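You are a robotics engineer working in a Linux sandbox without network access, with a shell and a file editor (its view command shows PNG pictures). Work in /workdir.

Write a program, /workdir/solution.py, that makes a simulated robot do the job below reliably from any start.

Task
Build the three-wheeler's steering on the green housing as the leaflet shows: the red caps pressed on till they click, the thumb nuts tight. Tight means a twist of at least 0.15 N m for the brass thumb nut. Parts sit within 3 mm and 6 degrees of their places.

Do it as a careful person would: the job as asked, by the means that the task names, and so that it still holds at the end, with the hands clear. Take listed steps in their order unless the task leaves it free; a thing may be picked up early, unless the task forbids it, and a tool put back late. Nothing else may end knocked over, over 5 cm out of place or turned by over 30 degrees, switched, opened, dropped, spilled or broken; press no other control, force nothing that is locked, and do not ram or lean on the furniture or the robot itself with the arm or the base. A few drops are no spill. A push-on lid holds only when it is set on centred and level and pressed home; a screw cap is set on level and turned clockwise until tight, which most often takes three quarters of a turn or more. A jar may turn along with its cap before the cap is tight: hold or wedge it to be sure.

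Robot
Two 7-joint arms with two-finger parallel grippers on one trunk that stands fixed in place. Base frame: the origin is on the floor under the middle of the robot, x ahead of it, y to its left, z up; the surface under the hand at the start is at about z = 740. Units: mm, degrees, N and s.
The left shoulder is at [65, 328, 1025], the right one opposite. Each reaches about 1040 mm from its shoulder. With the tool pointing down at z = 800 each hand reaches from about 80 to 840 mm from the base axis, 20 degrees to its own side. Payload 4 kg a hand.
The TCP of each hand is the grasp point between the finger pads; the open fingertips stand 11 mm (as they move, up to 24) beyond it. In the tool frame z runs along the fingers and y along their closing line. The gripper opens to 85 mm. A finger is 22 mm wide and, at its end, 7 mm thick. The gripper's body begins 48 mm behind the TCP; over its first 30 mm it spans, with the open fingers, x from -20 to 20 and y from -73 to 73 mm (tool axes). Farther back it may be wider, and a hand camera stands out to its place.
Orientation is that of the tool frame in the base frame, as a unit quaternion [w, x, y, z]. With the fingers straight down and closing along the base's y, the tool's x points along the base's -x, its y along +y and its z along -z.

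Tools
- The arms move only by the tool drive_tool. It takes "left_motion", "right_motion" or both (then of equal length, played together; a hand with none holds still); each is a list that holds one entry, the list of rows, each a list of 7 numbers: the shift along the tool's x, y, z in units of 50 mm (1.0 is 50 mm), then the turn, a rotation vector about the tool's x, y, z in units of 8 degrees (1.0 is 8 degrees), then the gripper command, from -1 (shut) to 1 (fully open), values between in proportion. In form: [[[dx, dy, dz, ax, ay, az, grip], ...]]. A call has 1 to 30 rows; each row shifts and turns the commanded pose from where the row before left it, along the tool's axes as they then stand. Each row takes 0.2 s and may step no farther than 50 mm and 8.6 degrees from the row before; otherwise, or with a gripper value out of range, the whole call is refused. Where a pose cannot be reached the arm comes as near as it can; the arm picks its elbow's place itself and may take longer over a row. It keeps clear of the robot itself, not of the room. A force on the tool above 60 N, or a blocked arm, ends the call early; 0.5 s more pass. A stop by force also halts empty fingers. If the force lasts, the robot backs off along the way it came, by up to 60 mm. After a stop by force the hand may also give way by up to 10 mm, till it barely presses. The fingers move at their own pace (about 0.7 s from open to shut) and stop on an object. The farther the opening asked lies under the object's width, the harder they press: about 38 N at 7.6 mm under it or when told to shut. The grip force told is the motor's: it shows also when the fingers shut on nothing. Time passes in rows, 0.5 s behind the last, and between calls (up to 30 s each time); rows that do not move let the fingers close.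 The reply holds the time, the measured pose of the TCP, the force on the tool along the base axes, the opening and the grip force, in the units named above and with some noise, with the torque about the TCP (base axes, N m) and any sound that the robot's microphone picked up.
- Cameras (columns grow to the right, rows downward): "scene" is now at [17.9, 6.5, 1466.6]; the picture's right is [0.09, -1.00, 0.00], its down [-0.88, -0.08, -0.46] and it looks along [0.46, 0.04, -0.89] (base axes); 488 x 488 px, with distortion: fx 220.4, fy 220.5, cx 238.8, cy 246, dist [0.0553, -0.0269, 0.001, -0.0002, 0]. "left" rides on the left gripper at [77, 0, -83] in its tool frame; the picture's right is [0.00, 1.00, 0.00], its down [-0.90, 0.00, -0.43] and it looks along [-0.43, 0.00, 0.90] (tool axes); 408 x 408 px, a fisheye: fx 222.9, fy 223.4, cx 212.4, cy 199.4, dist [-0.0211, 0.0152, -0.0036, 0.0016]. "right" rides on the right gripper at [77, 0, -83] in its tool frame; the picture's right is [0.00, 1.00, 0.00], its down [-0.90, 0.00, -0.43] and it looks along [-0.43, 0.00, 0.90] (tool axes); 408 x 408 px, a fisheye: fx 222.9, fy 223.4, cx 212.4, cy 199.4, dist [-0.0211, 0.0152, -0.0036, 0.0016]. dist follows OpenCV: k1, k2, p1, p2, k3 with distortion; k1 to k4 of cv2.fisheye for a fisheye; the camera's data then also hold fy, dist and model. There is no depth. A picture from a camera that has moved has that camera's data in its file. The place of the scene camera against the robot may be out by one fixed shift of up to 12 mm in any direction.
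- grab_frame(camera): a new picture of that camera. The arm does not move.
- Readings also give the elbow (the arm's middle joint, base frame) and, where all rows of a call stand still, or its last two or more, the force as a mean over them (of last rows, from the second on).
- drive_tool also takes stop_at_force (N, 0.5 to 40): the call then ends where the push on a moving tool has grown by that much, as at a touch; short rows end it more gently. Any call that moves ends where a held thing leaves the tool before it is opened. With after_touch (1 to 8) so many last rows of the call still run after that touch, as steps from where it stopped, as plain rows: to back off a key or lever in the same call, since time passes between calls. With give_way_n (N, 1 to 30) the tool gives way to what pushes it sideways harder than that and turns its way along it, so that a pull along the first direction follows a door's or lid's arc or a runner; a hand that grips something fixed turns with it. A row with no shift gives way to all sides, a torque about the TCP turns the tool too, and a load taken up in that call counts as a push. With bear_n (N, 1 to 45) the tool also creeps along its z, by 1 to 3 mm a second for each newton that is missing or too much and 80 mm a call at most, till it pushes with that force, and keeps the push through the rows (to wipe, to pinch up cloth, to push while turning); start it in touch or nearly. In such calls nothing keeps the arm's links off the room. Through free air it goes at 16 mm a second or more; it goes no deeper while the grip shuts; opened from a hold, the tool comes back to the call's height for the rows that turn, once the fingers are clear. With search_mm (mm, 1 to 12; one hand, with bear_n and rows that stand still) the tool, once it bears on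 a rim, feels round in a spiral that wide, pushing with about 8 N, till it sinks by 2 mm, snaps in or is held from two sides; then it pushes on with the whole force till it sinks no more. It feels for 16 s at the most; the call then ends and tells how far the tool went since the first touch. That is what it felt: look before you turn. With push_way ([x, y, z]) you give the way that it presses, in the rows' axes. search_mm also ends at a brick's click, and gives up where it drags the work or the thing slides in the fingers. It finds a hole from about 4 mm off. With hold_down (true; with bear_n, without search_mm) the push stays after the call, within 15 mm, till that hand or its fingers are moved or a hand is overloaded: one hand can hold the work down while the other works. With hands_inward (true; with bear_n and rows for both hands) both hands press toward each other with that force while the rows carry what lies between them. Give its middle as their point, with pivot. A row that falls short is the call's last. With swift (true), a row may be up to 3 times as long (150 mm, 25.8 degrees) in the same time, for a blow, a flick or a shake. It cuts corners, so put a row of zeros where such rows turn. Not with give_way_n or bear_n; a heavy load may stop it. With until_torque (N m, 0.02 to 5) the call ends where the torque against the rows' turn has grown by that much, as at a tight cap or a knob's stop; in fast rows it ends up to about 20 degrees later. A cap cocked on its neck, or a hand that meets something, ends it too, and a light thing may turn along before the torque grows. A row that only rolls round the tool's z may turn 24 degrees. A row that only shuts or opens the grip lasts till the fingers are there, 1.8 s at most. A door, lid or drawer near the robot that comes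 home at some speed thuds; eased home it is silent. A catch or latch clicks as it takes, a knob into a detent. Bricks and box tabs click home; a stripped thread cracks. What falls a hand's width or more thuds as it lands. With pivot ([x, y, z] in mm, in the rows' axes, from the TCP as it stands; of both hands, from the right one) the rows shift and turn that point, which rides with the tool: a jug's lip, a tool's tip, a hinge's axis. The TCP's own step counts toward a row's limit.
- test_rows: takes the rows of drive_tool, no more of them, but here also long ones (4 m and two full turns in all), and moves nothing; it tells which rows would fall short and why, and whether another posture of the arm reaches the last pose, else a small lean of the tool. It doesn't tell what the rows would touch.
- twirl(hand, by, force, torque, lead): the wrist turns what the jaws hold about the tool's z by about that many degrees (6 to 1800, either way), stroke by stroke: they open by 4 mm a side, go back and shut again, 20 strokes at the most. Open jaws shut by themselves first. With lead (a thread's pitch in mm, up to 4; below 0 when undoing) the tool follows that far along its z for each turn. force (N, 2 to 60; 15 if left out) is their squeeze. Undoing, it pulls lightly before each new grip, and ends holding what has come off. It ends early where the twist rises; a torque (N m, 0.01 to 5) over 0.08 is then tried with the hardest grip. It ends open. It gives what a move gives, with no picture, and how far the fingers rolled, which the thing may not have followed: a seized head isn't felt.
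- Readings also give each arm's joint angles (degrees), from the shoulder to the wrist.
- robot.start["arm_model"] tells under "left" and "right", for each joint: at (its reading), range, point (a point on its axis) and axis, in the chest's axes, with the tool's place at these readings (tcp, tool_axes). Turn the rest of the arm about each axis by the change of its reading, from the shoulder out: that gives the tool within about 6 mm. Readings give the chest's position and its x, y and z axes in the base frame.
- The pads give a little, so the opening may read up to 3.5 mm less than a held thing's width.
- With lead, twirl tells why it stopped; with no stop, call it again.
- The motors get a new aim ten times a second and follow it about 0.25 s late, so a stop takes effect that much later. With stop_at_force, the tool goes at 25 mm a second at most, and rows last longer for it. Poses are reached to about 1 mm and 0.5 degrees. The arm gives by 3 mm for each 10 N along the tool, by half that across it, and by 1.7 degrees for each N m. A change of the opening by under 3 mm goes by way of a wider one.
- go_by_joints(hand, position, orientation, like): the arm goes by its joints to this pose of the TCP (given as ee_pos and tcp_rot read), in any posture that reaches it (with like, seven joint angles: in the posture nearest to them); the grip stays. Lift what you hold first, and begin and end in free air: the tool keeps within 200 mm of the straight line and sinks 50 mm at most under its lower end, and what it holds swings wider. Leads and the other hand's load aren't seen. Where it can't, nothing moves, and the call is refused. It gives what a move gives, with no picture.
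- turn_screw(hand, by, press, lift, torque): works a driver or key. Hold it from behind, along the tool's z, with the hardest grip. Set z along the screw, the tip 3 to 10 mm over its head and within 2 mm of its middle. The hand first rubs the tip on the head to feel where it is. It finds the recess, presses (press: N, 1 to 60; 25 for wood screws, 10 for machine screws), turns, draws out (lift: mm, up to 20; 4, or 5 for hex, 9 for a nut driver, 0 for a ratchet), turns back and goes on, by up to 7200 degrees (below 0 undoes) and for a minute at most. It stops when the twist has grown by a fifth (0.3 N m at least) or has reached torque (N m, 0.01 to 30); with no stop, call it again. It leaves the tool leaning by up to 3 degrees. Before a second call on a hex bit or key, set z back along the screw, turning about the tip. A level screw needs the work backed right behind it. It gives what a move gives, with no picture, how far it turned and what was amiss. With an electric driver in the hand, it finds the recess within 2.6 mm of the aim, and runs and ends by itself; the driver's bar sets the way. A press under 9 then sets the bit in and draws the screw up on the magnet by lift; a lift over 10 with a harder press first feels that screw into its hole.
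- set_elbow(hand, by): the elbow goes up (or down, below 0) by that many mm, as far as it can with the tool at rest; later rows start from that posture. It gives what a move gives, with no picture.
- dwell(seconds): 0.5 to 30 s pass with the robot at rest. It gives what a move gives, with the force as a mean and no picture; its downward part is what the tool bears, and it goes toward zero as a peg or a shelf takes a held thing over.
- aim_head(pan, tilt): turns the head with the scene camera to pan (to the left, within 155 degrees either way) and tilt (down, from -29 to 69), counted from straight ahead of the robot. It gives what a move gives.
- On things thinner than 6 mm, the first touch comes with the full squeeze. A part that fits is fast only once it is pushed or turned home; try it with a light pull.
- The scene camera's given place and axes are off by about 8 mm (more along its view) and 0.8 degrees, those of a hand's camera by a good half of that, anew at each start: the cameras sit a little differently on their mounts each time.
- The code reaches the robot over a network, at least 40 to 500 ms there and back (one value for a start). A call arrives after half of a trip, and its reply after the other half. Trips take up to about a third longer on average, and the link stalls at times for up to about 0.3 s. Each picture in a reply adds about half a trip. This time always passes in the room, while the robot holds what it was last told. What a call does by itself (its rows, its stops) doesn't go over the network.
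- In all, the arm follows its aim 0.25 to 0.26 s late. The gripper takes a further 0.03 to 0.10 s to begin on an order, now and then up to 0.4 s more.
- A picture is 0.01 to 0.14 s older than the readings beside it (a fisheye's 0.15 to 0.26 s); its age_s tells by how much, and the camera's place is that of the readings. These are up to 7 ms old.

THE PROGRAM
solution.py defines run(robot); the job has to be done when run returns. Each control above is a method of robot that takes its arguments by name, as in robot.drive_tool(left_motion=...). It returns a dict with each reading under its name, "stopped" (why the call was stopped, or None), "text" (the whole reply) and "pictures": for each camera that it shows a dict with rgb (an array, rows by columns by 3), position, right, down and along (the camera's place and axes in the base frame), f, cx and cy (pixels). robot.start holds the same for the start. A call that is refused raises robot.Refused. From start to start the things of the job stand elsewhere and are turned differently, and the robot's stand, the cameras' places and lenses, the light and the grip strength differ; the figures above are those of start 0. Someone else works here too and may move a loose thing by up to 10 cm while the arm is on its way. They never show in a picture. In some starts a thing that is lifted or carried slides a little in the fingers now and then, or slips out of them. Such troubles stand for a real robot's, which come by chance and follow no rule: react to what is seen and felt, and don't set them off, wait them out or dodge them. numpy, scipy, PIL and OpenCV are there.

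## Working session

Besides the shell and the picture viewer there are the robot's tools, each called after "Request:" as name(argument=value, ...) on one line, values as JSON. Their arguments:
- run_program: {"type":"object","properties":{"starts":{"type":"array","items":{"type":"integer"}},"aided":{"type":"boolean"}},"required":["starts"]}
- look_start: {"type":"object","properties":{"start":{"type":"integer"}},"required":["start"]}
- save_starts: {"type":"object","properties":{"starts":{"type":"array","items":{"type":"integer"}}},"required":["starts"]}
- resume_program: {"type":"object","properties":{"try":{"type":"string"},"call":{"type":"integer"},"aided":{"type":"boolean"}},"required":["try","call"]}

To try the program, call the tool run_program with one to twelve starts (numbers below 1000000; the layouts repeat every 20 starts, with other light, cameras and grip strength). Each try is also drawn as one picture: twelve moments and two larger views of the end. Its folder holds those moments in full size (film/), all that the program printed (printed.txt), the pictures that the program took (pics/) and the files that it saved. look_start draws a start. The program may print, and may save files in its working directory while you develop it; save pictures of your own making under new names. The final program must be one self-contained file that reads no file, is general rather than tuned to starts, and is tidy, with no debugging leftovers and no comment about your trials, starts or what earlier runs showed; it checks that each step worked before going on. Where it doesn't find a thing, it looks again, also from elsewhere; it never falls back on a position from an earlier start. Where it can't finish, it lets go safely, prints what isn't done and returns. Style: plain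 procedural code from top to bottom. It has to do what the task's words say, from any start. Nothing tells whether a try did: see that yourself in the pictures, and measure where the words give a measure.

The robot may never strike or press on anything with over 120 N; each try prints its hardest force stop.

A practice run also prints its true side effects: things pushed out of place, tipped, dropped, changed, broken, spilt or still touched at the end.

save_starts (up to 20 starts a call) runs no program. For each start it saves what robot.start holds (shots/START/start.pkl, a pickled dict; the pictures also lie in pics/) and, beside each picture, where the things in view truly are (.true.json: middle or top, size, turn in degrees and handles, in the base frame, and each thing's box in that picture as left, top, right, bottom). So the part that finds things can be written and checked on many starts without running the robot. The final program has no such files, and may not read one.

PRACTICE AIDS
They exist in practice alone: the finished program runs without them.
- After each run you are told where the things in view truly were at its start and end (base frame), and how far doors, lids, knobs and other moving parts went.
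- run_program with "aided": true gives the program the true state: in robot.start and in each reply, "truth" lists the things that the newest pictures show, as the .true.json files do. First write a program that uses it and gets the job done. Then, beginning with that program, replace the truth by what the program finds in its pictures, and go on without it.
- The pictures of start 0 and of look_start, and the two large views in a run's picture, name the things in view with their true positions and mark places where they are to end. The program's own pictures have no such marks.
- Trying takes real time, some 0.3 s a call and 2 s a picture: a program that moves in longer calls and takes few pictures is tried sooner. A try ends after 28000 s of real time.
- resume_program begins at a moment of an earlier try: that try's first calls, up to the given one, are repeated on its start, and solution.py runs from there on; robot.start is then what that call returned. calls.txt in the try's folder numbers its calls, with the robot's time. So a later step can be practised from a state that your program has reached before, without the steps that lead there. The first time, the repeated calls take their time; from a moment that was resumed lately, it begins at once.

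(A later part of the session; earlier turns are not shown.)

Request:
run_program(starts=[233,234,235,236,237,238,239,240,241,242,243,244])

```text
start 233: the program ran to its end; ended at 1897 s after 776 calls; force stops 0; side effects: none; picture: runs/045_start233/film.png
truly, at the start (base frame, mm): white nylon bush middle [566.0, 281.0, 762.0], turned -90.0 degrees; pink wheel knuckle middle [749.0, 412.0, 801.0], turned -26.0 degrees; yellow return block middle [611.0, -22.0, 760.0], turned -83.0 degrees; white nylon bush middle [566.0, -109.0, 762.0], turned -90.0 degrees; pink wheel knuckle middle [669.0, -368.0, 772.0], turned -99.0 degrees; yellow return block middle [502.0, -35.0, 748.0], turned -120.0 degrees; silver track rod middle [604.0, 271.0, 769.0], turned 92.0 degrees; blue clamp plate middle [776.0, -19.0, 766.0], turned -90.0 degrees; orange reflector middle [473.0, -115.0, 754.0], turned -73.0 degrees; red push-on cap middle [566.0, 341.0, 766.0], turned 90.0 degrees; brass thumb nut middle [566.0, 401.0, 766.0], turned 90.0 degrees; red push-on cap middle [566.0, -169.0, 766.0], turned 90.0 degrees; brass thumb nut middle [566.0, -229.0, 766.0], turned 90.0 degrees; green steering housing middle [637.0, 86.0, 811.0], turned -90.0 degrees; steering board middle [666.0, 86.0, 776.0], turned -90.0 degrees
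truly, at the end (base frame, mm): pink wheel knuckle middle [633.0, 179.0, 807.0], turned -91.0 degrees; yellow return block middle [586.0, 105.0, 800.0], turned 89.0 degrees; pink wheel knuckle middle [632.0, -6.0, 807.0], turned -90.0 degrees; yellow return block middle [586.0, 69.0, 800.0], turned -90.0 degrees; silver track rod middle [586.0, 86.0, 813.0], turned -90.0 degrees; blue clamp plate middle [636.0, 87.0, 825.0], turned -91.0 degrees; orange reflector middle [559.0, 87.0, 806.0], turned -90.0 degrees; red push-on cap middle [586.0, 155.0, 821.0], turned 98.0 degrees; brass thumb nut middle [636.0, 118.0, 835.0], turned 66.0 degrees; red push-on cap middle [586.0, 18.0, 821.0], turned 169.0 degrees; brass thumb nut middle [636.0, 54.0, 835.0], turned 84.0 degrees; red towel middle [475.0, -659.0, 759.0], its own corners [[379.0, -710.0, 758.0], [404.0, -578.0, 743.0], [414.0, -581.0, 758.0], [499.0, -730.0, 781.0]], 29% lying open; green steering housing middle [638.0, 86.0, 811.0], turned -90.0 degrees
The steering is built.

start 234: the program ran to its end; ended at 1504 s after 589 calls; force stops 0; side effects: none; picture: runs/045_start234/film.png
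truly, at the start (base frame, mm): white nylon bush middle [516.0, 181.0, 762.0], turned -90.0 degrees; pink wheel knuckle middle [744.0, 341.0, 777.0], turned -180.0 degrees; yellow return block middle [435.0, -84.0, 748.0], turned -8.0 degrees; white nylon bush middle [516.0, -209.0, 762.0], turned -90.0 degrees; pink wheel knuckle middle [649.0, -263.0, 793.0], turned 178.0 degrees; yellow return block middle [694.0, -402.0, 755.0], turned -57.0 degrees; silver track rod middle [726.0, 91.0, 772.0], turned -90.0 degrees; blue clamp plate middle [726.0, -119.0, 766.0], turned -90.0 degrees; orange reflector middle [790.0, -317.0, 754.0], turned -2.0 degrees; red push-on cap middle [516.0, 241.0, 766.0], turned 90.0 degrees; brass thumb nut middle [516.0, 301.0, 766.0], turned 90.0 degrees; red push-on cap middle [516.0, -269.0, 766.0], turned 90.0 degrees; brass thumb nut middle [516.0, -329.0, 766.0], turned 90.0 degrees; green steering housing middle [588.0, -14.0, 811.0], turned -90.0 degrees; steering board middle [616.0, -14.0, 776.0], turned -90.0 degrees; teal t-shirt middle [726.0, -538.0, 775.0], its own corners (two of the hem, then the upper outer ends) [[731.0, -457.0, 742.0], [749.0, -533.0, 741.0], [628.0, -554.0, 741.0], [799.0, -477.0, 743.0]], the middle of its top edge [674.0, -630.0, 742.0], 17% lying open
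truly, at the end (base frame, mm): pink wheel knuckle middle [582.0, 79.0, 807.0], turned -90.0 degrees; yellow return block middle [536.0, 5.0, 800.0], turned -89.0 degrees; pink wheel knuckle middle [583.0, -106.0, 807.0], turned -90.0 degrees; yellow return block middle [536.0, -32.0, 800.0], turned 89.0 degrees; silver track rod middle [536.0, -14.0, 813.0], turned -89.0 degrees; blue clamp plate middle [586.0, -14.0, 825.0], turned -90.0 degrees; orange reflector middle [509.0, -14.0, 806.0], turned 90.0 degrees; red push-on cap middle [535.0, 55.0, 821.0], turned 111.0 degrees; brass thumb nut middle [586.0, 18.0, 835.0], turned 70.0 degrees; red push-on cap middle [536.0, -82.0, 821.0], turned 169.0 degrees; brass thumb nut middle [586.0, -46.0, 835.0], turned 83.0 degrees
The steering is built.

start 235: the program ran to its end; ended at 1477 s after 638 calls; force stops 0; side effects: none; picture: runs/045_start235/film.png
truly, at the start (base frame, mm): white nylon bush middle [516.0, 231.0, 762.0], turned -90.0 degrees; pink wheel knuckle middle [746.0, 395.0, 777.0], turned -96.0 degrees; yellow return block middle [589.0, 369.0, 760.0], turned -141.0 degrees; white nylon bush middle [516.0, -159.0, 762.0], turned -90.0 degrees; pink wheel knuckle middle [702.0, -302.0, 782.0], turned 101.0 degrees; yellow return block middle [498.0, -375.0, 748.0], turned 9.0 degrees; silver track rod middle [726.0, 141.0, 772.0], turned -90.0 degrees; blue clamp plate middle [726.0, -69.0, 766.0], turned -90.0 degrees; orange reflector middle [759.0, -191.0, 766.0], turned -177.0 degrees; red push-on cap middle [516.0, 291.0, 766.0], turned 90.0 degrees; brass thumb nut middle [516.0, 351.0, 766.0], turned 90.0 degrees; red push-on cap middle [516.0, -219.0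, 766.0], turned 90.0 degrees; brass thumb nut middle [516.0, -279.0, 766.0], turned 90.0 degrees; green steering housing middle [588.0, 36.0, 811.0], turned -90.0 degrees; steering board middle [616.0, 36.0, 776.0], turned -90.0 degrees
truly, at the end (base frame, mm): pink wheel knuckle middle [584.0, 129.0, 807.0], turned -92.0 degrees; yellow return block middle [536.0, 55.0, 800.0], turned -91.0 degrees; pink wheel knuckle middle [581.0, -56.0, 807.0], turned -91.0 degrees; yellow return block middle [536.0, 18.0, 800.0], turned 89.0 degrees; silver track rod middle [536.0, 37.0, 812.0], turned -91.0 degrees; blue clamp plate middle [585.0, 36.0, 825.0], turned -91.0 degrees; orange reflector middle [508.0, 37.0, 806.0], turned -91.0 degrees; red push-on cap middle [537.0, 106.0, 821.0], turned 97.0 degrees; brass thumb nut middle [586.0, 68.0, 835.0], turned 58.0 degrees; red push-on cap middle [535.0, -31.0, 821.0], turned 172.0 degrees; brass thumb nut middle [586.0, 4.0, 835.0], turned 83.0 degrees; green steering housing middle [587.0, 36.0, 811.0], turned -91.0 degrees; red towel middle [425.0, -709.0, 759.0], its own corners [[329.0, -760.0, 758.0], [354.0, -628.0, 743.0], [364.0, -631.0, 758.0], [449.0, -781.0, 781.0]], 29% lying open
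The steering is built.

start 236: the program ran to its end; ended at 1939 s after 765 calls; force stops 0; side effects: none; picture: runs/045_start236/film.png
truly, at the start (base frame, mm): white nylon bush middle [516.0, 231.0, 762.0], turned -90.0 degrees; pink wheel knuckle middle [626.0, 383.0, 782.0], turned -161.0 degrees; yellow return block middle [442.0, 185.0, 748.0], turned 87.0 degrees; white nylon bush middle [516.0, -159.0, 762.0], turned -90.0 degrees; pink wheel knuckle middle [607.0, -187.0, 782.0], turned -95.0 degrees; yellow return block middle [652.0, -26.0, 760.0], turned -165.0 degrees; silver track rod middle [672.0, 192.0, 770.0], turned -16.0 degrees; blue clamp plate middle [726.0, -69.0, 766.0], turned -90.0 degrees; orange reflector middle [442.0, 10.0, 743.0], turned 44.0 degrees; red push-on cap middle [516.0, 291.0, 766.0], turned 90.0 degrees; brass thumb nut middle [516.0, 351.0, 766.0], turned 90.0 degrees; red push-on cap middle [516.0, -219.0, 766.0], turned 90.0 degrees; brass thumb nut middle [516.0, -279.0, 766.0], turned 90.0 degrees; green steering housing middle [587.0, 36.0, 811.0], turned -90.0 degrees; steering board middle [616.0, 36.0, 776.0], turned -90.0 degrees
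truly, at the end (base frame, mm): pink wheel knuckle middle [582.0, 129.0, 807.0], turned -90.0 degrees; yellow return block middle [536.0, 54.0, 800.0], turned 90.0 degrees; pink wheel knuckle middle [583.0, -56.0, 807.0], turned -89.0 degrees; yellow return block middle [536.0, 18.0, 800.0], turned 91.0 degrees; silver track rod middle [536.0, 36.0, 813.0], turned -90.0 degrees; blue clamp plate middle [586.0, 36.0, 825.0], turned -90.0 degrees; orange reflector middle [508.0, 36.0, 806.0], turned -90.0 degrees; red push-on cap middle [535.0, 105.0, 821.0], turned 98.0 degrees; brass thumb nut middle [586.0, 68.0, 835.0], turned 61.0 degrees; red push-on cap middle [536.0, -33.0, 821.0], turned 171.0 degrees; brass thumb nut middle [586.0, 4.0, 835.0], turned 64.0 degrees; green steering housing middle [587.0, 36.0, 811.0], turned -90.0 degrees
The steering is built.

start 237: the program ran to its end; ended at 1574 s after 581 calls; force stops 0; side effects: none; picture: runs/045_start237/film.png
truly, at the start (base frame, mm): white nylon bush middle [566.0, 281.0, 762.0], turned -90.0 degrees; pink wheel knuckle middle [665.0, 295.0, 782.0], turned 83.0 degrees; yellow return block middle [498.0, 29.0, 748.0], turned -91.0 degrees; white nylon bush middle [566.0, -109.0, 762.0], turned -90.0 degrees; pink wheel knuckle middle [685.0, -103.0, 782.0], turned -118.0 degrees; yellow return block middle [544.0, -313.0, 748.0], turned 160.0 degrees; silver track rod middle [786.0, 168.0, 772.0], turned -76.0 degrees; blue clamp plate middle [776.0, -19.0, 766.0], turned -90.0 degrees; orange reflector middle [832.0, -197.0, 754.0], turned 75.0 degrees; red push-on cap middle [566.0, 341.0, 766.0], turned 90.0 degrees; brass thumb nut middle [566.0, 401.0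, 766.0], turned 90.0 degrees; red push-on cap middle [566.0, -169.0, 766.0], turned 90.0 degrees; brass thumb nut middle [566.0, -229.0, 766.0], turned 90.0 degrees; green steering housing middle [637.0, 86.0, 811.0], turned -90.0 degrees; steering board middle [666.0, 86.0, 776.0], turned -90.0 degrees; teal t-shirt middle [776.0, -438.0, 775.0], its own corners (two of the hem, then the upper outer ends) [[781.0, -357.0, 742.0], [799.0, -433.0, 741.0], [678.0, -454.0, 741.0], [849.0, -377.0, 743.0]], the middle of its top edge [724.0, -530.0, 742.0], 17% lying open
truly, at the end (base frame, mm): pink wheel knuckle middle [633.0, 179.0, 807.0], turned -91.0 degrees; yellow return block middle [586.0, 104.0, 800.0], turned -90.0 degrees; pink wheel knuckle middle [632.0, -6.0, 807.0], turned -90.0 degrees; yellow return block middle [586.0, 68.0, 800.0], turned 89.0 degrees; silver track rod middle [586.0, 86.0, 813.0], turned -90.0 degrees; blue clamp plate middle [636.0, 86.0, 825.0], turned -91.0 degrees; orange reflector middle [558.0, 86.0, 806.0], turned 89.0 degrees; red push-on cap middle [586.0, 155.0, 821.0], turned 102.0 degrees; brass thumb nut middle [636.0, 118.0, 835.0], turned 62.0 degrees; red push-on cap middle [585.0, 18.0, 821.0], turned 162.0 degrees; brass thumb nut middle [636.0, 54.0, 835.0], turned 65.0 degrees; red towel middle [475.0, -659.0, 759.0], its own corners [[379.0, -710.0, 758.0], [404.0, -578.0, 743.0], [414.0, -581.0, 758.0], [499.0, -730.0, 781.0]], 29% lying open; green steering housing middle [638.0, 86.0, 811.0], turned -90.0 degrees
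The steering is built.

start 238: the program ran to its end; ended at 1934 s after 707 calls; force stops 0; side effects: none; picture: runs/045_start238/film.png
truly, at the start (base frame, mm): white nylon bush middle [516.0, 181.0, 762.0], turned -90.0 degrees; pink wheel knuckle middle [785.0, 396.0, 773.0], turned 84.0 degrees; yellow return block middle [488.0, -102.0, 760.0], turned -176.0 degrees; white nylon bush middle [516.0, -209.0, 762.0], turned -90.0 degrees; pink wheel knuckle middle [614.0, -285.0, 782.0], turned 175.0 degrees; yellow return block middle [662.0, -200.0, 760.0], turned 167.0 degrees; silver track rod middle [724.0, 61.0, 772.0], turned 91.0 degrees; blue clamp plate middle [726.0, -119.0, 766.0], turned -90.0 degrees; orange reflector middle [549.0, -131.0, 766.0], turned 127.0 degrees; red push-on cap middle [516.0, 241.0, 766.0], turned 90.0 degrees; brass thumb nut middle [516.0, 301.0, 766.0], turned 90.0 degrees; red push-on cap middle [516.0, -269.0, 766.0], turned 90.0 degrees; brass thumb nut middle [516.0, -329.0, 766.0], turned 90.0 degrees; green steering housing middle [588.0, -14.0, 811.0], turned -90.0 degrees; steering board middle [616.0, -14.0, 776.0], turned -90.0 degrees
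truly, at the end (base frame, mm): pink wheel knuckle middle [582.0, 78.0, 807.0], turned -89.0 degrees; yellow return block middle [536.0, 4.0, 800.0], turned 91.0 degrees; pink wheel knuckle middle [584.0, -107.0, 807.0], turned -89.0 degrees; yellow return block middle [537.0, -33.0, 800.0], turned -89.0 degrees; silver track rod middle [536.0, -15.0, 813.0], turned 91.0 degrees; blue clamp plate middle [587.0, -14.0, 825.0], turned -89.0 degrees; orange reflector middle [509.0, -15.0, 806.0], turned 91.0 degrees; red push-on cap middle [535.0, 54.0, 821.0], turned 106.0 degrees; brass thumb nut middle [586.0, 18.0, 835.0], turned 64.0 degrees; red push-on cap middle [537.0, -84.0, 821.0], turned 171.0 degrees; brass thumb nut middle [586.0, -46.0, 835.0], turned 63.0 degrees
The steering is built.

start 239: the program ran to its end; ended at 1696 s after 674 calls; force stops 0; side effects: none; picture: runs/045_start239/film.png
truly, at the start (base frame, mm): white nylon bush middle [516.0, 231.0, 762.0], turned -90.0 degrees; pink wheel knuckle middle [664.0, 485.0, 770.0], turned -41.0 degrees; yellow return block middle [484.0, 186.0, 760.0], turned -88.0 degrees; white nylon bush middle [516.0, -159.0, 762.0], turned -90.0 degrees; pink wheel knuckle middle [803.0, -341.0, 772.0], turned 109.0 degrees; yellow return block middle [527.0, -366.0, 748.0], turned -124.0 degrees; silver track rod middle [726.0, 141.0, 772.0], turned -90.0 degrees; blue clamp plate middle [726.0, -69.0, 766.0], turned -90.0 degrees; orange reflector middle [417.0, -243.0, 754.0], turned 70.0 degrees; red push-on cap middle [516.0, 291.0, 766.0], turned 90.0 degrees; brass thumb nut middle [516.0, 351.0, 766.0], turned 90.0 degrees; red push-on cap middle [516.0, -219.0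, 766.0], turned 90.0 degrees; brass thumb nut middle [516.0, -279.0, 766.0], turned 90.0 degrees; green steering housing middle [587.0, 36.0, 811.0], turned -90.0 degrees; steering board middle [616.0, 36.0, 776.0], turned -90.0 degrees
truly, at the end (base frame, mm): pink wheel knuckle middle [581.0, 129.0, 807.0], turned -89.0 degrees; yellow return block middle [536.0, 54.0, 800.0], turned -89.0 degrees; pink wheel knuckle middle [584.0, -56.0, 807.0], turned -89.0 degrees; yellow return block middle [536.0, 17.0, 800.0], turned -89.0 degrees; silver track rod middle [536.0, 35.0, 813.0], turned -89.0 degrees; blue clamp plate middle [586.0, 36.0, 825.0], turned -89.0 degrees; orange reflector middle [509.0, 36.0, 806.0], turned 91.0 degrees; red push-on cap middle [535.0, 104.0, 821.0], turned 101.0 degrees; brass thumb nut middle [586.0, 68.0, 835.0], turned 58.0 degrees; red push-on cap middle [537.0, -33.0, 821.0], turned 172.0 degrees; brass thumb nut middle [586.0, 4.0, 835.0], turned 69.0 degrees; green steering housing middle [587.0, 36.0, 811.0], turned -89.0 degrees; red towel middle [425.0, -709.0, 759.0], its own corners [[329.0, -760.0, 758.0], [354.0, -628.0, 743.0], [364.0, -631.0, 758.0], [449.0, -780.0, 781.0]], 29% lying open
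The steering is built.

start 240: the program ran to its end; ended at 1903 s after 776 calls; force stops 0; side effects: none; picture: runs/045_start240/film.png
truly, at the start (base frame, mm): white nylon bush middle [566.0, 331.0, 762.0], turned -90.0 degrees; pink wheel knuckle middle [792.0, 595.0, 770.0], turned -103.0 degrees; yellow return block middle [847.0, 374.0, 748.0], turned -150.0 degrees; white nylon bush middle [566.0, -59.0, 762.0], turned -90.0 degrees; pink wheel knuckle middle [496.0, -316.0, 772.0], turned 120.0 degrees; yellow return block middle [709.0, 6.0, 760.0], turned 58.0 degrees; silver track rod middle [683.0, 276.0, 769.0], turned -13.0 degrees; blue clamp plate middle [776.0, 31.0, 766.0], turned -90.0 degrees; orange reflector middle [725.0, 72.0, 766.0], turned -179.0 degrees; red push-on cap middle [566.0, 391.0, 766.0], turned 90.0 degrees; brass thumb nut middle [566.0, 451.0, 766.0], turned 90.0 degrees; red push-on cap middle [566.0, -119.0, 766.0], turned 90.0 degrees; brass thumb nut middle [566.0, -179.0, 766.0], turned 90.0 degrees; green steering housing middle [638.0, 136.0, 811.0], turned -90.0 degrees; steering board middle [666.0, 136.0, 776.0], turned -90.0 degrees
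truly, at the end (base frame, mm): pink wheel knuckle middle [631.0, 228.0, 807.0], turned -89.0 degrees; yellow return block middle [586.0, 153.0, 800.0], turned -89.0 degrees; pink wheel knuckle middle [634.0, 43.0, 807.0], turned -88.0 degrees; yellow return block middle [587.0, 117.0, 800.0], turned 91.0 degrees; silver track rod middle [586.0, 134.0, 812.0], turned 91.0 degrees; blue clamp plate middle [636.0, 135.0, 825.0], turned -89.0 degrees; orange reflector middle [558.0, 135.0, 806.0], turned 91.0 degrees; red push-on cap middle [585.0, 203.0, 821.0], turned 85.0 degrees; brass thumb nut middle [636.0, 168.0, 835.0], turned 67.0 degrees; red push-on cap middle [587.0, 65.0, 821.0], turned 141.0 degrees; brass thumb nut middle [636.0, 104.0, 835.0], turned 37.0 degrees; red towel middle [475.0, -609.0, 759.0], its own corners [[379.0, -660.0, 758.0], [404.0, -528.0, 743.0], [414.0, -531.0, 758.0], [499.0, -681.0, 781.0]], 29% lying open; green steering housing middle [638.0, 136.0, 811.0], turned -89.0 degrees
The steering is built.

start 241: the program ran to its end; ended at 1894 s after 694 calls; force stops 0; side effects: none; picture: runs/045_start241/film.png
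truly, at the start (base frame, mm): white nylon bush middle [616.0, 231.0, 762.0], turned -90.0 degrees; pink wheel knuckle middle [560.0, 181.0, 777.0], turned -11.0 degrees; yellow return block middle [637.0, -68.0, 760.0], turned -149.0 degrees; white nylon bush middle [616.0, -159.0, 762.0], turned -90.0 degrees; pink wheel knuckle middle [701.0, -277.0, 782.0], turned 12.0 degrees; yellow return block middle [518.0, -259.0, 748.0], turned -56.0 degrees; silver track rod middle [826.0, 141.0, 772.0], turned -90.0 degrees; blue clamp plate middle [826.0, -69.0, 766.0], turned -90.0 degrees; orange reflector middle [700.0, -178.0, 766.0], turned -179.0 degrees; red push-on cap middle [616.0, 291.0, 766.0], turned 90.0 degrees; brass thumb nut middle [616.0, 351.0, 766.0], turned 90.0 degrees; red push-on cap middle [616.0, -219.0, 766.0], turned 90.0 degrees; brass thumb nut middle [616.0, -279.0, 766.0], turned 90.0 degrees; green steering housing middle [687.0, 36.0, 811.0], turned -90.0 degrees; steering board middle [716.0, 36.0, 776.0], turned -90.0 degrees
truly, at the end (base frame, mm): white nylon bush middle [687.0, 104.0, 794.0], turned -87.0 degrees; pink wheel knuckle middle [683.0, 129.0, 807.0], turned -91.0 degrees; yellow return block middle [636.0, 56.0, 800.0], turned 89.0 degrees; pink wheel knuckle middle [682.0, -56.0, 807.0], turned -90.0 degrees; yellow return block middle [636.0, 20.0, 800.0], turned -90.0 degrees; silver track rod middle [636.0, 37.0, 813.0], turned -91.0 degrees; blue clamp plate middle [686.0, 37.0, 825.0], turned -90.0 degrees; orange reflector middle [608.0, 38.0, 806.0], turned 90.0 degrees; red push-on cap middle [637.0, 106.0, 821.0], turned 100.0 degrees; brass thumb nut middle [686.0, 69.0, 835.0], turned 64.0 degrees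; red push-on cap middle [635.0, -31.0, 821.0], turned 168.0 degrees; brass thumb nut middle [686.0, 5.0, 835.0], turned 153.0 degrees
The steering is built.

start 242: the program ran to its end; ended at 1735 s after 697 calls; force stops 0; side effects: none; picture: runs/045_start242/film.png
truly, at the start (base frame, mm): white nylon bush middle [566.0, 231.0, 762.0], turned -90.0 degrees; pink wheel knuckle middle [796.0, 519.0, 769.0], turned -2.0 degrees; yellow return block middle [524.0, 124.0, 760.0], turned -66.0 degrees; white nylon bush middle [566.0, -159.0, 762.0], turned -90.0 degrees; pink wheel knuckle middle [693.0, -305.0, 782.0], turned -7.0 degrees; yellow return block middle [628.0, -281.0, 760.0], turned -90.0 degrees; silver track rod middle [621.0, 457.0, 750.0], turned -18.0 degrees; blue clamp plate middle [776.0, -69.0, 766.0], turned -90.0 degrees; orange reflector middle [470.0, -15.0, 754.0], turned -177.0 degrees; red push-on cap middle [566.0, 291.0, 766.0], turned 90.0 degrees; brass thumb nut middle [566.0, 351.0, 766.0], turned 90.0 degrees; red push-on cap middle [566.0, -219.0, 766.0], turned 90.0 degrees; brass thumb nut middle [566.0, -279.0, 766.0], turned 90.0 degrees; green steering housing middle [637.0, 36.0, 811.0], turned -90.0 degrees; steering board middle [666.0, 36.0, 776.0], turned -90.0 degrees
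truly, at the end (base frame, mm): white nylon bush middle [636.0, 104.0, 794.0], turned -85.0 degrees; pink wheel knuckle middle [633.0, 129.0, 807.0], turned -90.0 degrees; yellow return block middle [587.0, 54.0, 800.0], turned -90.0 degrees; pink wheel knuckle middle [633.0, -56.0, 807.0], turned -90.0 degrees; yellow return block middle [587.0, 18.0, 800.0], turned 90.0 degrees; silver track rod middle [586.0, 36.0, 813.0], turned -90.0 degrees; blue clamp plate middle [637.0, 36.0, 825.0], turned -90.0 degrees; orange reflector middle [559.0, 36.0, 806.0], turned -90.0 degrees; red push-on cap middle [586.0, 105.0, 821.0], turned 108.0 degrees; brass thumb nut middle [636.0, 68.0, 835.0], turned 72.0 degrees; red push-on cap middle [586.0, -33.0, 821.0], turned 166.0 degrees; brass thumb nut middle [636.0, 4.0, 835.0], turned 67.0 degrees
The steering is built.

start 243: the program ran to its end; ended at 1575 s after 675 calls; force stops 0; side effects: none; picture: runs/045_start243/film.png
truly, at the start (base frame, mm): white nylon bush middle [516.0, 281.0, 762.0], turned -90.0 degrees; pink wheel knuckle middle [742.0, 431.0, 777.0], turned -180.0 degrees; yellow return block middle [672.0, 143.0, 760.0], turned 32.0 degrees; white nylon bush middle [516.0, -109.0, 762.0], turned -90.0 degrees; pink wheel knuckle middle [658.0, -205.0, 782.0], turned -63.0 degrees; yellow return block middle [658.0, 23.0, 760.0], turned -99.0 degrees; silver track rod middle [726.0, 191.0, 772.0], turned -90.0 degrees; blue clamp plate middle [726.0, -19.0, 766.0], turned -90.0 degrees; orange reflector middle [478.0, 110.0, 766.0], turned -92.0 degrees; red push-on cap middle [516.0, 341.0, 766.0], turned 90.0 degrees; brass thumb nut middle [516.0, 401.0, 766.0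], turned 90.0 degrees; red push-on cap middle [516.0, -169.0, 766.0], turned 90.0 degrees; brass thumb nut middle [516.0, -229.0, 766.0], turned 90.0 degrees; green steering housing middle [588.0, 86.0, 811.0], turned -90.0 degrees; steering board middle [616.0, 86.0, 776.0], turned -90.0 degrees
truly, at the end (base frame, mm): pink wheel knuckle middle [581.0, 178.0, 807.0], turned -89.0 degrees; yellow return block middle [536.0, 103.0, 800.0], turned 91.0 degrees; pink wheel knuckle middle [584.0, -7.0, 807.0], turned -88.0 degrees; yellow return block middle [536.0, 67.0, 800.0], turned -90.0 degrees; silver track rod middle [536.0, 85.0, 813.0], turned -90.0 degrees; blue clamp plate middle [587.0, 86.0, 825.0], turned -90.0 degrees; orange reflector middle [509.0, 85.0, 806.0], turned 91.0 degrees; red push-on cap middle [535.0, 154.0, 821.0], turned 96.0 degrees; brass thumb nut middle [586.0, 118.0, 835.0], turned 57.0 degrees; red push-on cap middle [536.0, 16.0, 821.0], turned 163.0 degrees; brass thumb nut middle [586.0, 54.0, 835.0], turned 66.0 degrees; green steering housing middle [587.0, 86.0, 811.0], turned -90.0 degrees; red towel middle [425.0, -659.0, 759.0], its own corners [[329.0, -710.0, 758.0], [354.0, -578.0, 743.0], [364.0, -581.0, 758.0], [449.0, -731.0, 781.0]], 29% lying open; steering board middle [616.0, 86.0, 776.0], turned -90.0 degrees
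The steering is built.

start 244: the program ran to its end; ended at 1533 s after 648 calls; force stops 0; side effects: none; picture: runs/045_start244/film.png
truly, at the start (base frame, mm): white nylon bush middle [516.0, 281.0, 762.0], turned -90.0 degrees; pink wheel knuckle middle [830.0, 401.0, 770.0], turned -12.0 degrees; yellow return block middle [558.0, 461.0, 760.0], turned 40.0 degrees; white nylon bush middle [516.0, -109.0, 762.0], turned -90.0 degrees; pink wheel knuckle middle [622.0, -276.0, 782.0], turned 131.0 degrees; yellow return block middle [468.0, -148.0, 760.0], turned -31.0 degrees; silver track rod middle [577.0, 264.0, 769.0], turned -106.0 degrees; blue clamp plate middle [726.0, -19.0, 766.0], turned -90.0 degrees; orange reflector middle [609.0, -71.0, 766.0], turned -171.0 degrees; red push-on cap middle [516.0, 341.0, 766.0], turned 90.0 degrees; brass thumb nut middle [516.0, 401.0, 766.0], turned 90.0 degrees; red push-on cap middle [516.0, -169.0, 766.0], turned 90.0 degrees; brass thumb nut middle [516.0, -229.0, 766.0], turned 90.0 degrees; green steering housing middle [588.0, 86.0, 811.0], turned -90.0 degrees; steering board middle [616.0, 86.0, 776.0], turned -90.0 degrees
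truly, at the end (base frame, mm): pink wheel knuckle middle [583.0, 179.0, 807.0], turned -91.0 degrees; yellow return block middle [536.0, 105.0, 800.0], turned 89.0 degrees; pink wheel knuckle middle [582.0, -6.0, 807.0], turned -90.0 degrees; yellow return block middle [536.0, 68.0, 800.0], turned 89.0 degrees; silver track rod middle [536.0, 86.0, 813.0], turned 89.0 degrees; blue clamp plate middle [586.0, 85.0, 825.0], turned -90.0 degrees; orange reflector middle [508.0, 87.0, 806.0], turned -91.0 degrees; red push-on cap middle [537.0, 155.0, 821.0], turned 103.0 degrees; brass thumb nut middle [586.0, 118.0, 835.0], turned 56.0 degrees; red push-on cap middle [535.0, 18.0, 821.0], turned 168.0 degrees; brass thumb nut middle [586.0, 54.0, 835.0], turned 66.0 degrees; green steering housing middle [588.0, 86.0, 811.0], turned -91.0 degrees; red towel middle [425.0, -659.0, 759.0], its own corners [[329.0, -710.0, 758.0], [354.0, -578.0, 743.0], [364.0, -581.0, 758.0], [449.0, -731.0, 781.0]], 29% lying open; steering board middle [616.0, 86.0, 776.0], turned -90.0 degrees
The steering is built.
```

```bash
cd /workdir; for d in runs/045*; do echo -n "${d##*/}: "; awk '{if($4=="twirl") printf "#%d %.0fs  ", $1, $2-p; p=$2}' $d/calls.txt; echo; done; for d in runs/041_start201 runs/040_start200 runs/035_start181; do echo $d; grep "twirl\|===== nut\|MOVE" $d/log.txt | tail -14 | cut -c1-220; done
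```

```text
045_start233: #689 63s  #698 71s  #703 49s  #753 60s  #761 71s  #766 52s  
045_start234: #501 63s  #506 71s  #511 48s  #559 60s  #568 71s  #577 51s  
045_start235: #550 63s  #559 71s  #568 41s  #618 60s  #623 72s  #628 52s  
045_start236: #678 63s  #684 71s  #689 39s  #740 62s  #749 72s  #755 60s  
045_start237: #503 63s  #508 71s  #516 40s  #559 61s  #566 71s  #571 51s  
045_start238: #621 63s  #629 71s  #636 48s  #681 61s  #686 71s  #695 50s  
045_start239: #586 63s  #595 71s  #604 48s  #650 62s  #655 72s  #664 52s  
045_start240: #673 62s  #679 72s  #685 48s  #752 63s  #759 71s  #764 50s  
045_start241: #580 63s  #589 71s  #598 49s  #668 62s  #676 72s  #684 49s  
045_start242: #607 63s  #616 71s  #622 48s  #669 61s  #678 71s  #687 51s  
045_start243: #590 62s  #599 72s  #607 39s  #650 62s  #659 71s  #665 51s  
045_start244: #570 63s  #575 71s  #584 41s  #628 62s  #633 71s  #638 52s  
runs/041_start201
 1464.6 #638 ===== nut 32.00
 1482.6 #645 MOVE left 24 plain cost 0.00 stand 0 tool [-0.  0. -1.] rest None
 1584.8 #669 twirled [-1.5  0.7 22.1] 910.00
 1663.5 #675 twirled [-0.5  0.3 21.3] 900.00
 1671.5 #682    ! twirl [] the twist at the wrist rose to the torque asked for [0.5, 0.3, -0.2] [-0.7, 0.4, 0.2]
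 1720.3 #682 twirled [-0.3 -0.1 23.4] 373.00
 1742.9 #691 ===== nut -32.00
 1761.8 #698 MOVE right 24 plain cost 4.92 stand 0 tool [-0.  0. -1.] rest ([-175.  -100.   -42.7] [0. 0. 1.])
 1794.8 #711 ===== nut -32.00
 1806.2 #717 MOVE left 24 plain cost 1.80 stand 0 tool [-0.  0. -1.] rest None
 1925.9 #753 twirled [-1.   0.1 22.1] 830.00
 2003.0 #758 twirled [-1.5  0.3 22. ] 900.00
 2011.8 #766    ! twirl [] the twist at the wrist rose to the torque asked for [0.7, 0.4, -0.3] [0.1, -0.5, 0.7]
 2063.4 #766 twirled [-1.2  1.2 21.8] 450.00
runs/040_start200
 1089.8 #557 MOVE left 15 plain cost 0.00 stand 0 tool [-0. -0. -1.] rest None
 1179.9 #603 MOVE left 32 plain cost 5.15 stand 0 tool [-0.  -0.7 -0.7] rest None
 1240.3 #636 ===== nut 32.00
 1269.1 #648 MOVE left 24 plain cost 0.00 stand 0 tool [-0.  0. -1.] rest None
 1366.3 #678 twirled [-1.4 -0.6 22.3] 920.00
 1442.8 #683 twirled [-1.5 -0.3 20.9] 900.00
 1446.9 #688    ! twirl [] the twist at the wrist rose to the torque asked for [-0.2, 0.2, -0.1] [-0.1, 0.6, -0.4]
 1495.4 #688 twirled [-1.1  0.7 23.8] 373.00
 1516.1 #698 ===== nut -32.00
 1532.2 #705 MOVE left 24 plain cost 2.40 stand 0 tool [-0.  0. -1.] rest None
 1629.7 #728 twirled [-0.5 -0.  21.8] 920.00
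 1704.8 #734 twirled [-0.8  0.7 23.8] 900.00
 1710.6 #741    ! twirl [] the twist at the wrist rose to the torque asked for [0.0, 0.3, -0.8] [0.7, -0.2, 0.3]
 1756.7 #741 twirled [-0.7  0.5 23.5] 361.00
runs/035_start181
 1106.1 #543 ===== nut 32.00
 1117.6 #549 MOVE left 24 plain cost 0.00 stand 0 tool [ 0. -0. -1.] rest None
 1223.1 #582 twirled [-0.5 -0.1 21.1] 910.00
 1302.2 #591 twirled [-1.3 -0.4 20.9] 900.00
 1308.9 #598    ! twirl [] the twist at the wrist rose to the torque asked for [0.6, 0.7, 0.5] [-0.5, 0.3, -0.4]
 1357.6 #598 twirled [-0.7  0.5 22.8] 373.00
 1380.2 #608 ===== nut -32.00
 1397.3 #615 MOVE right 24 plain cost 4.94 stand 0 tool [ 0. -0. -1.] rest ([-175.  -100.   -42.7] [0. 0. 1.])
 1429.8 #631 ===== nut -32.00
 1440.2 #637 MOVE left 24 plain cost 1.83 stand 0 tool [ 0.  0. -1.] rest None
 1553.0 #669 twirled [-1.4 -0.7 22.2] 830.00
 1631.5 #678 twirled [-1.3  0.3 20.8] 900.00
 1640.3 #687    ! twirl [] the twist at the wrist rose to the torque asked for [-1.0, -0.6, 0.0] [-0.5, -0.1, 0.2]
 1693.2 #687 twirled [-1.1 -0.5 22.5] 472.00
```

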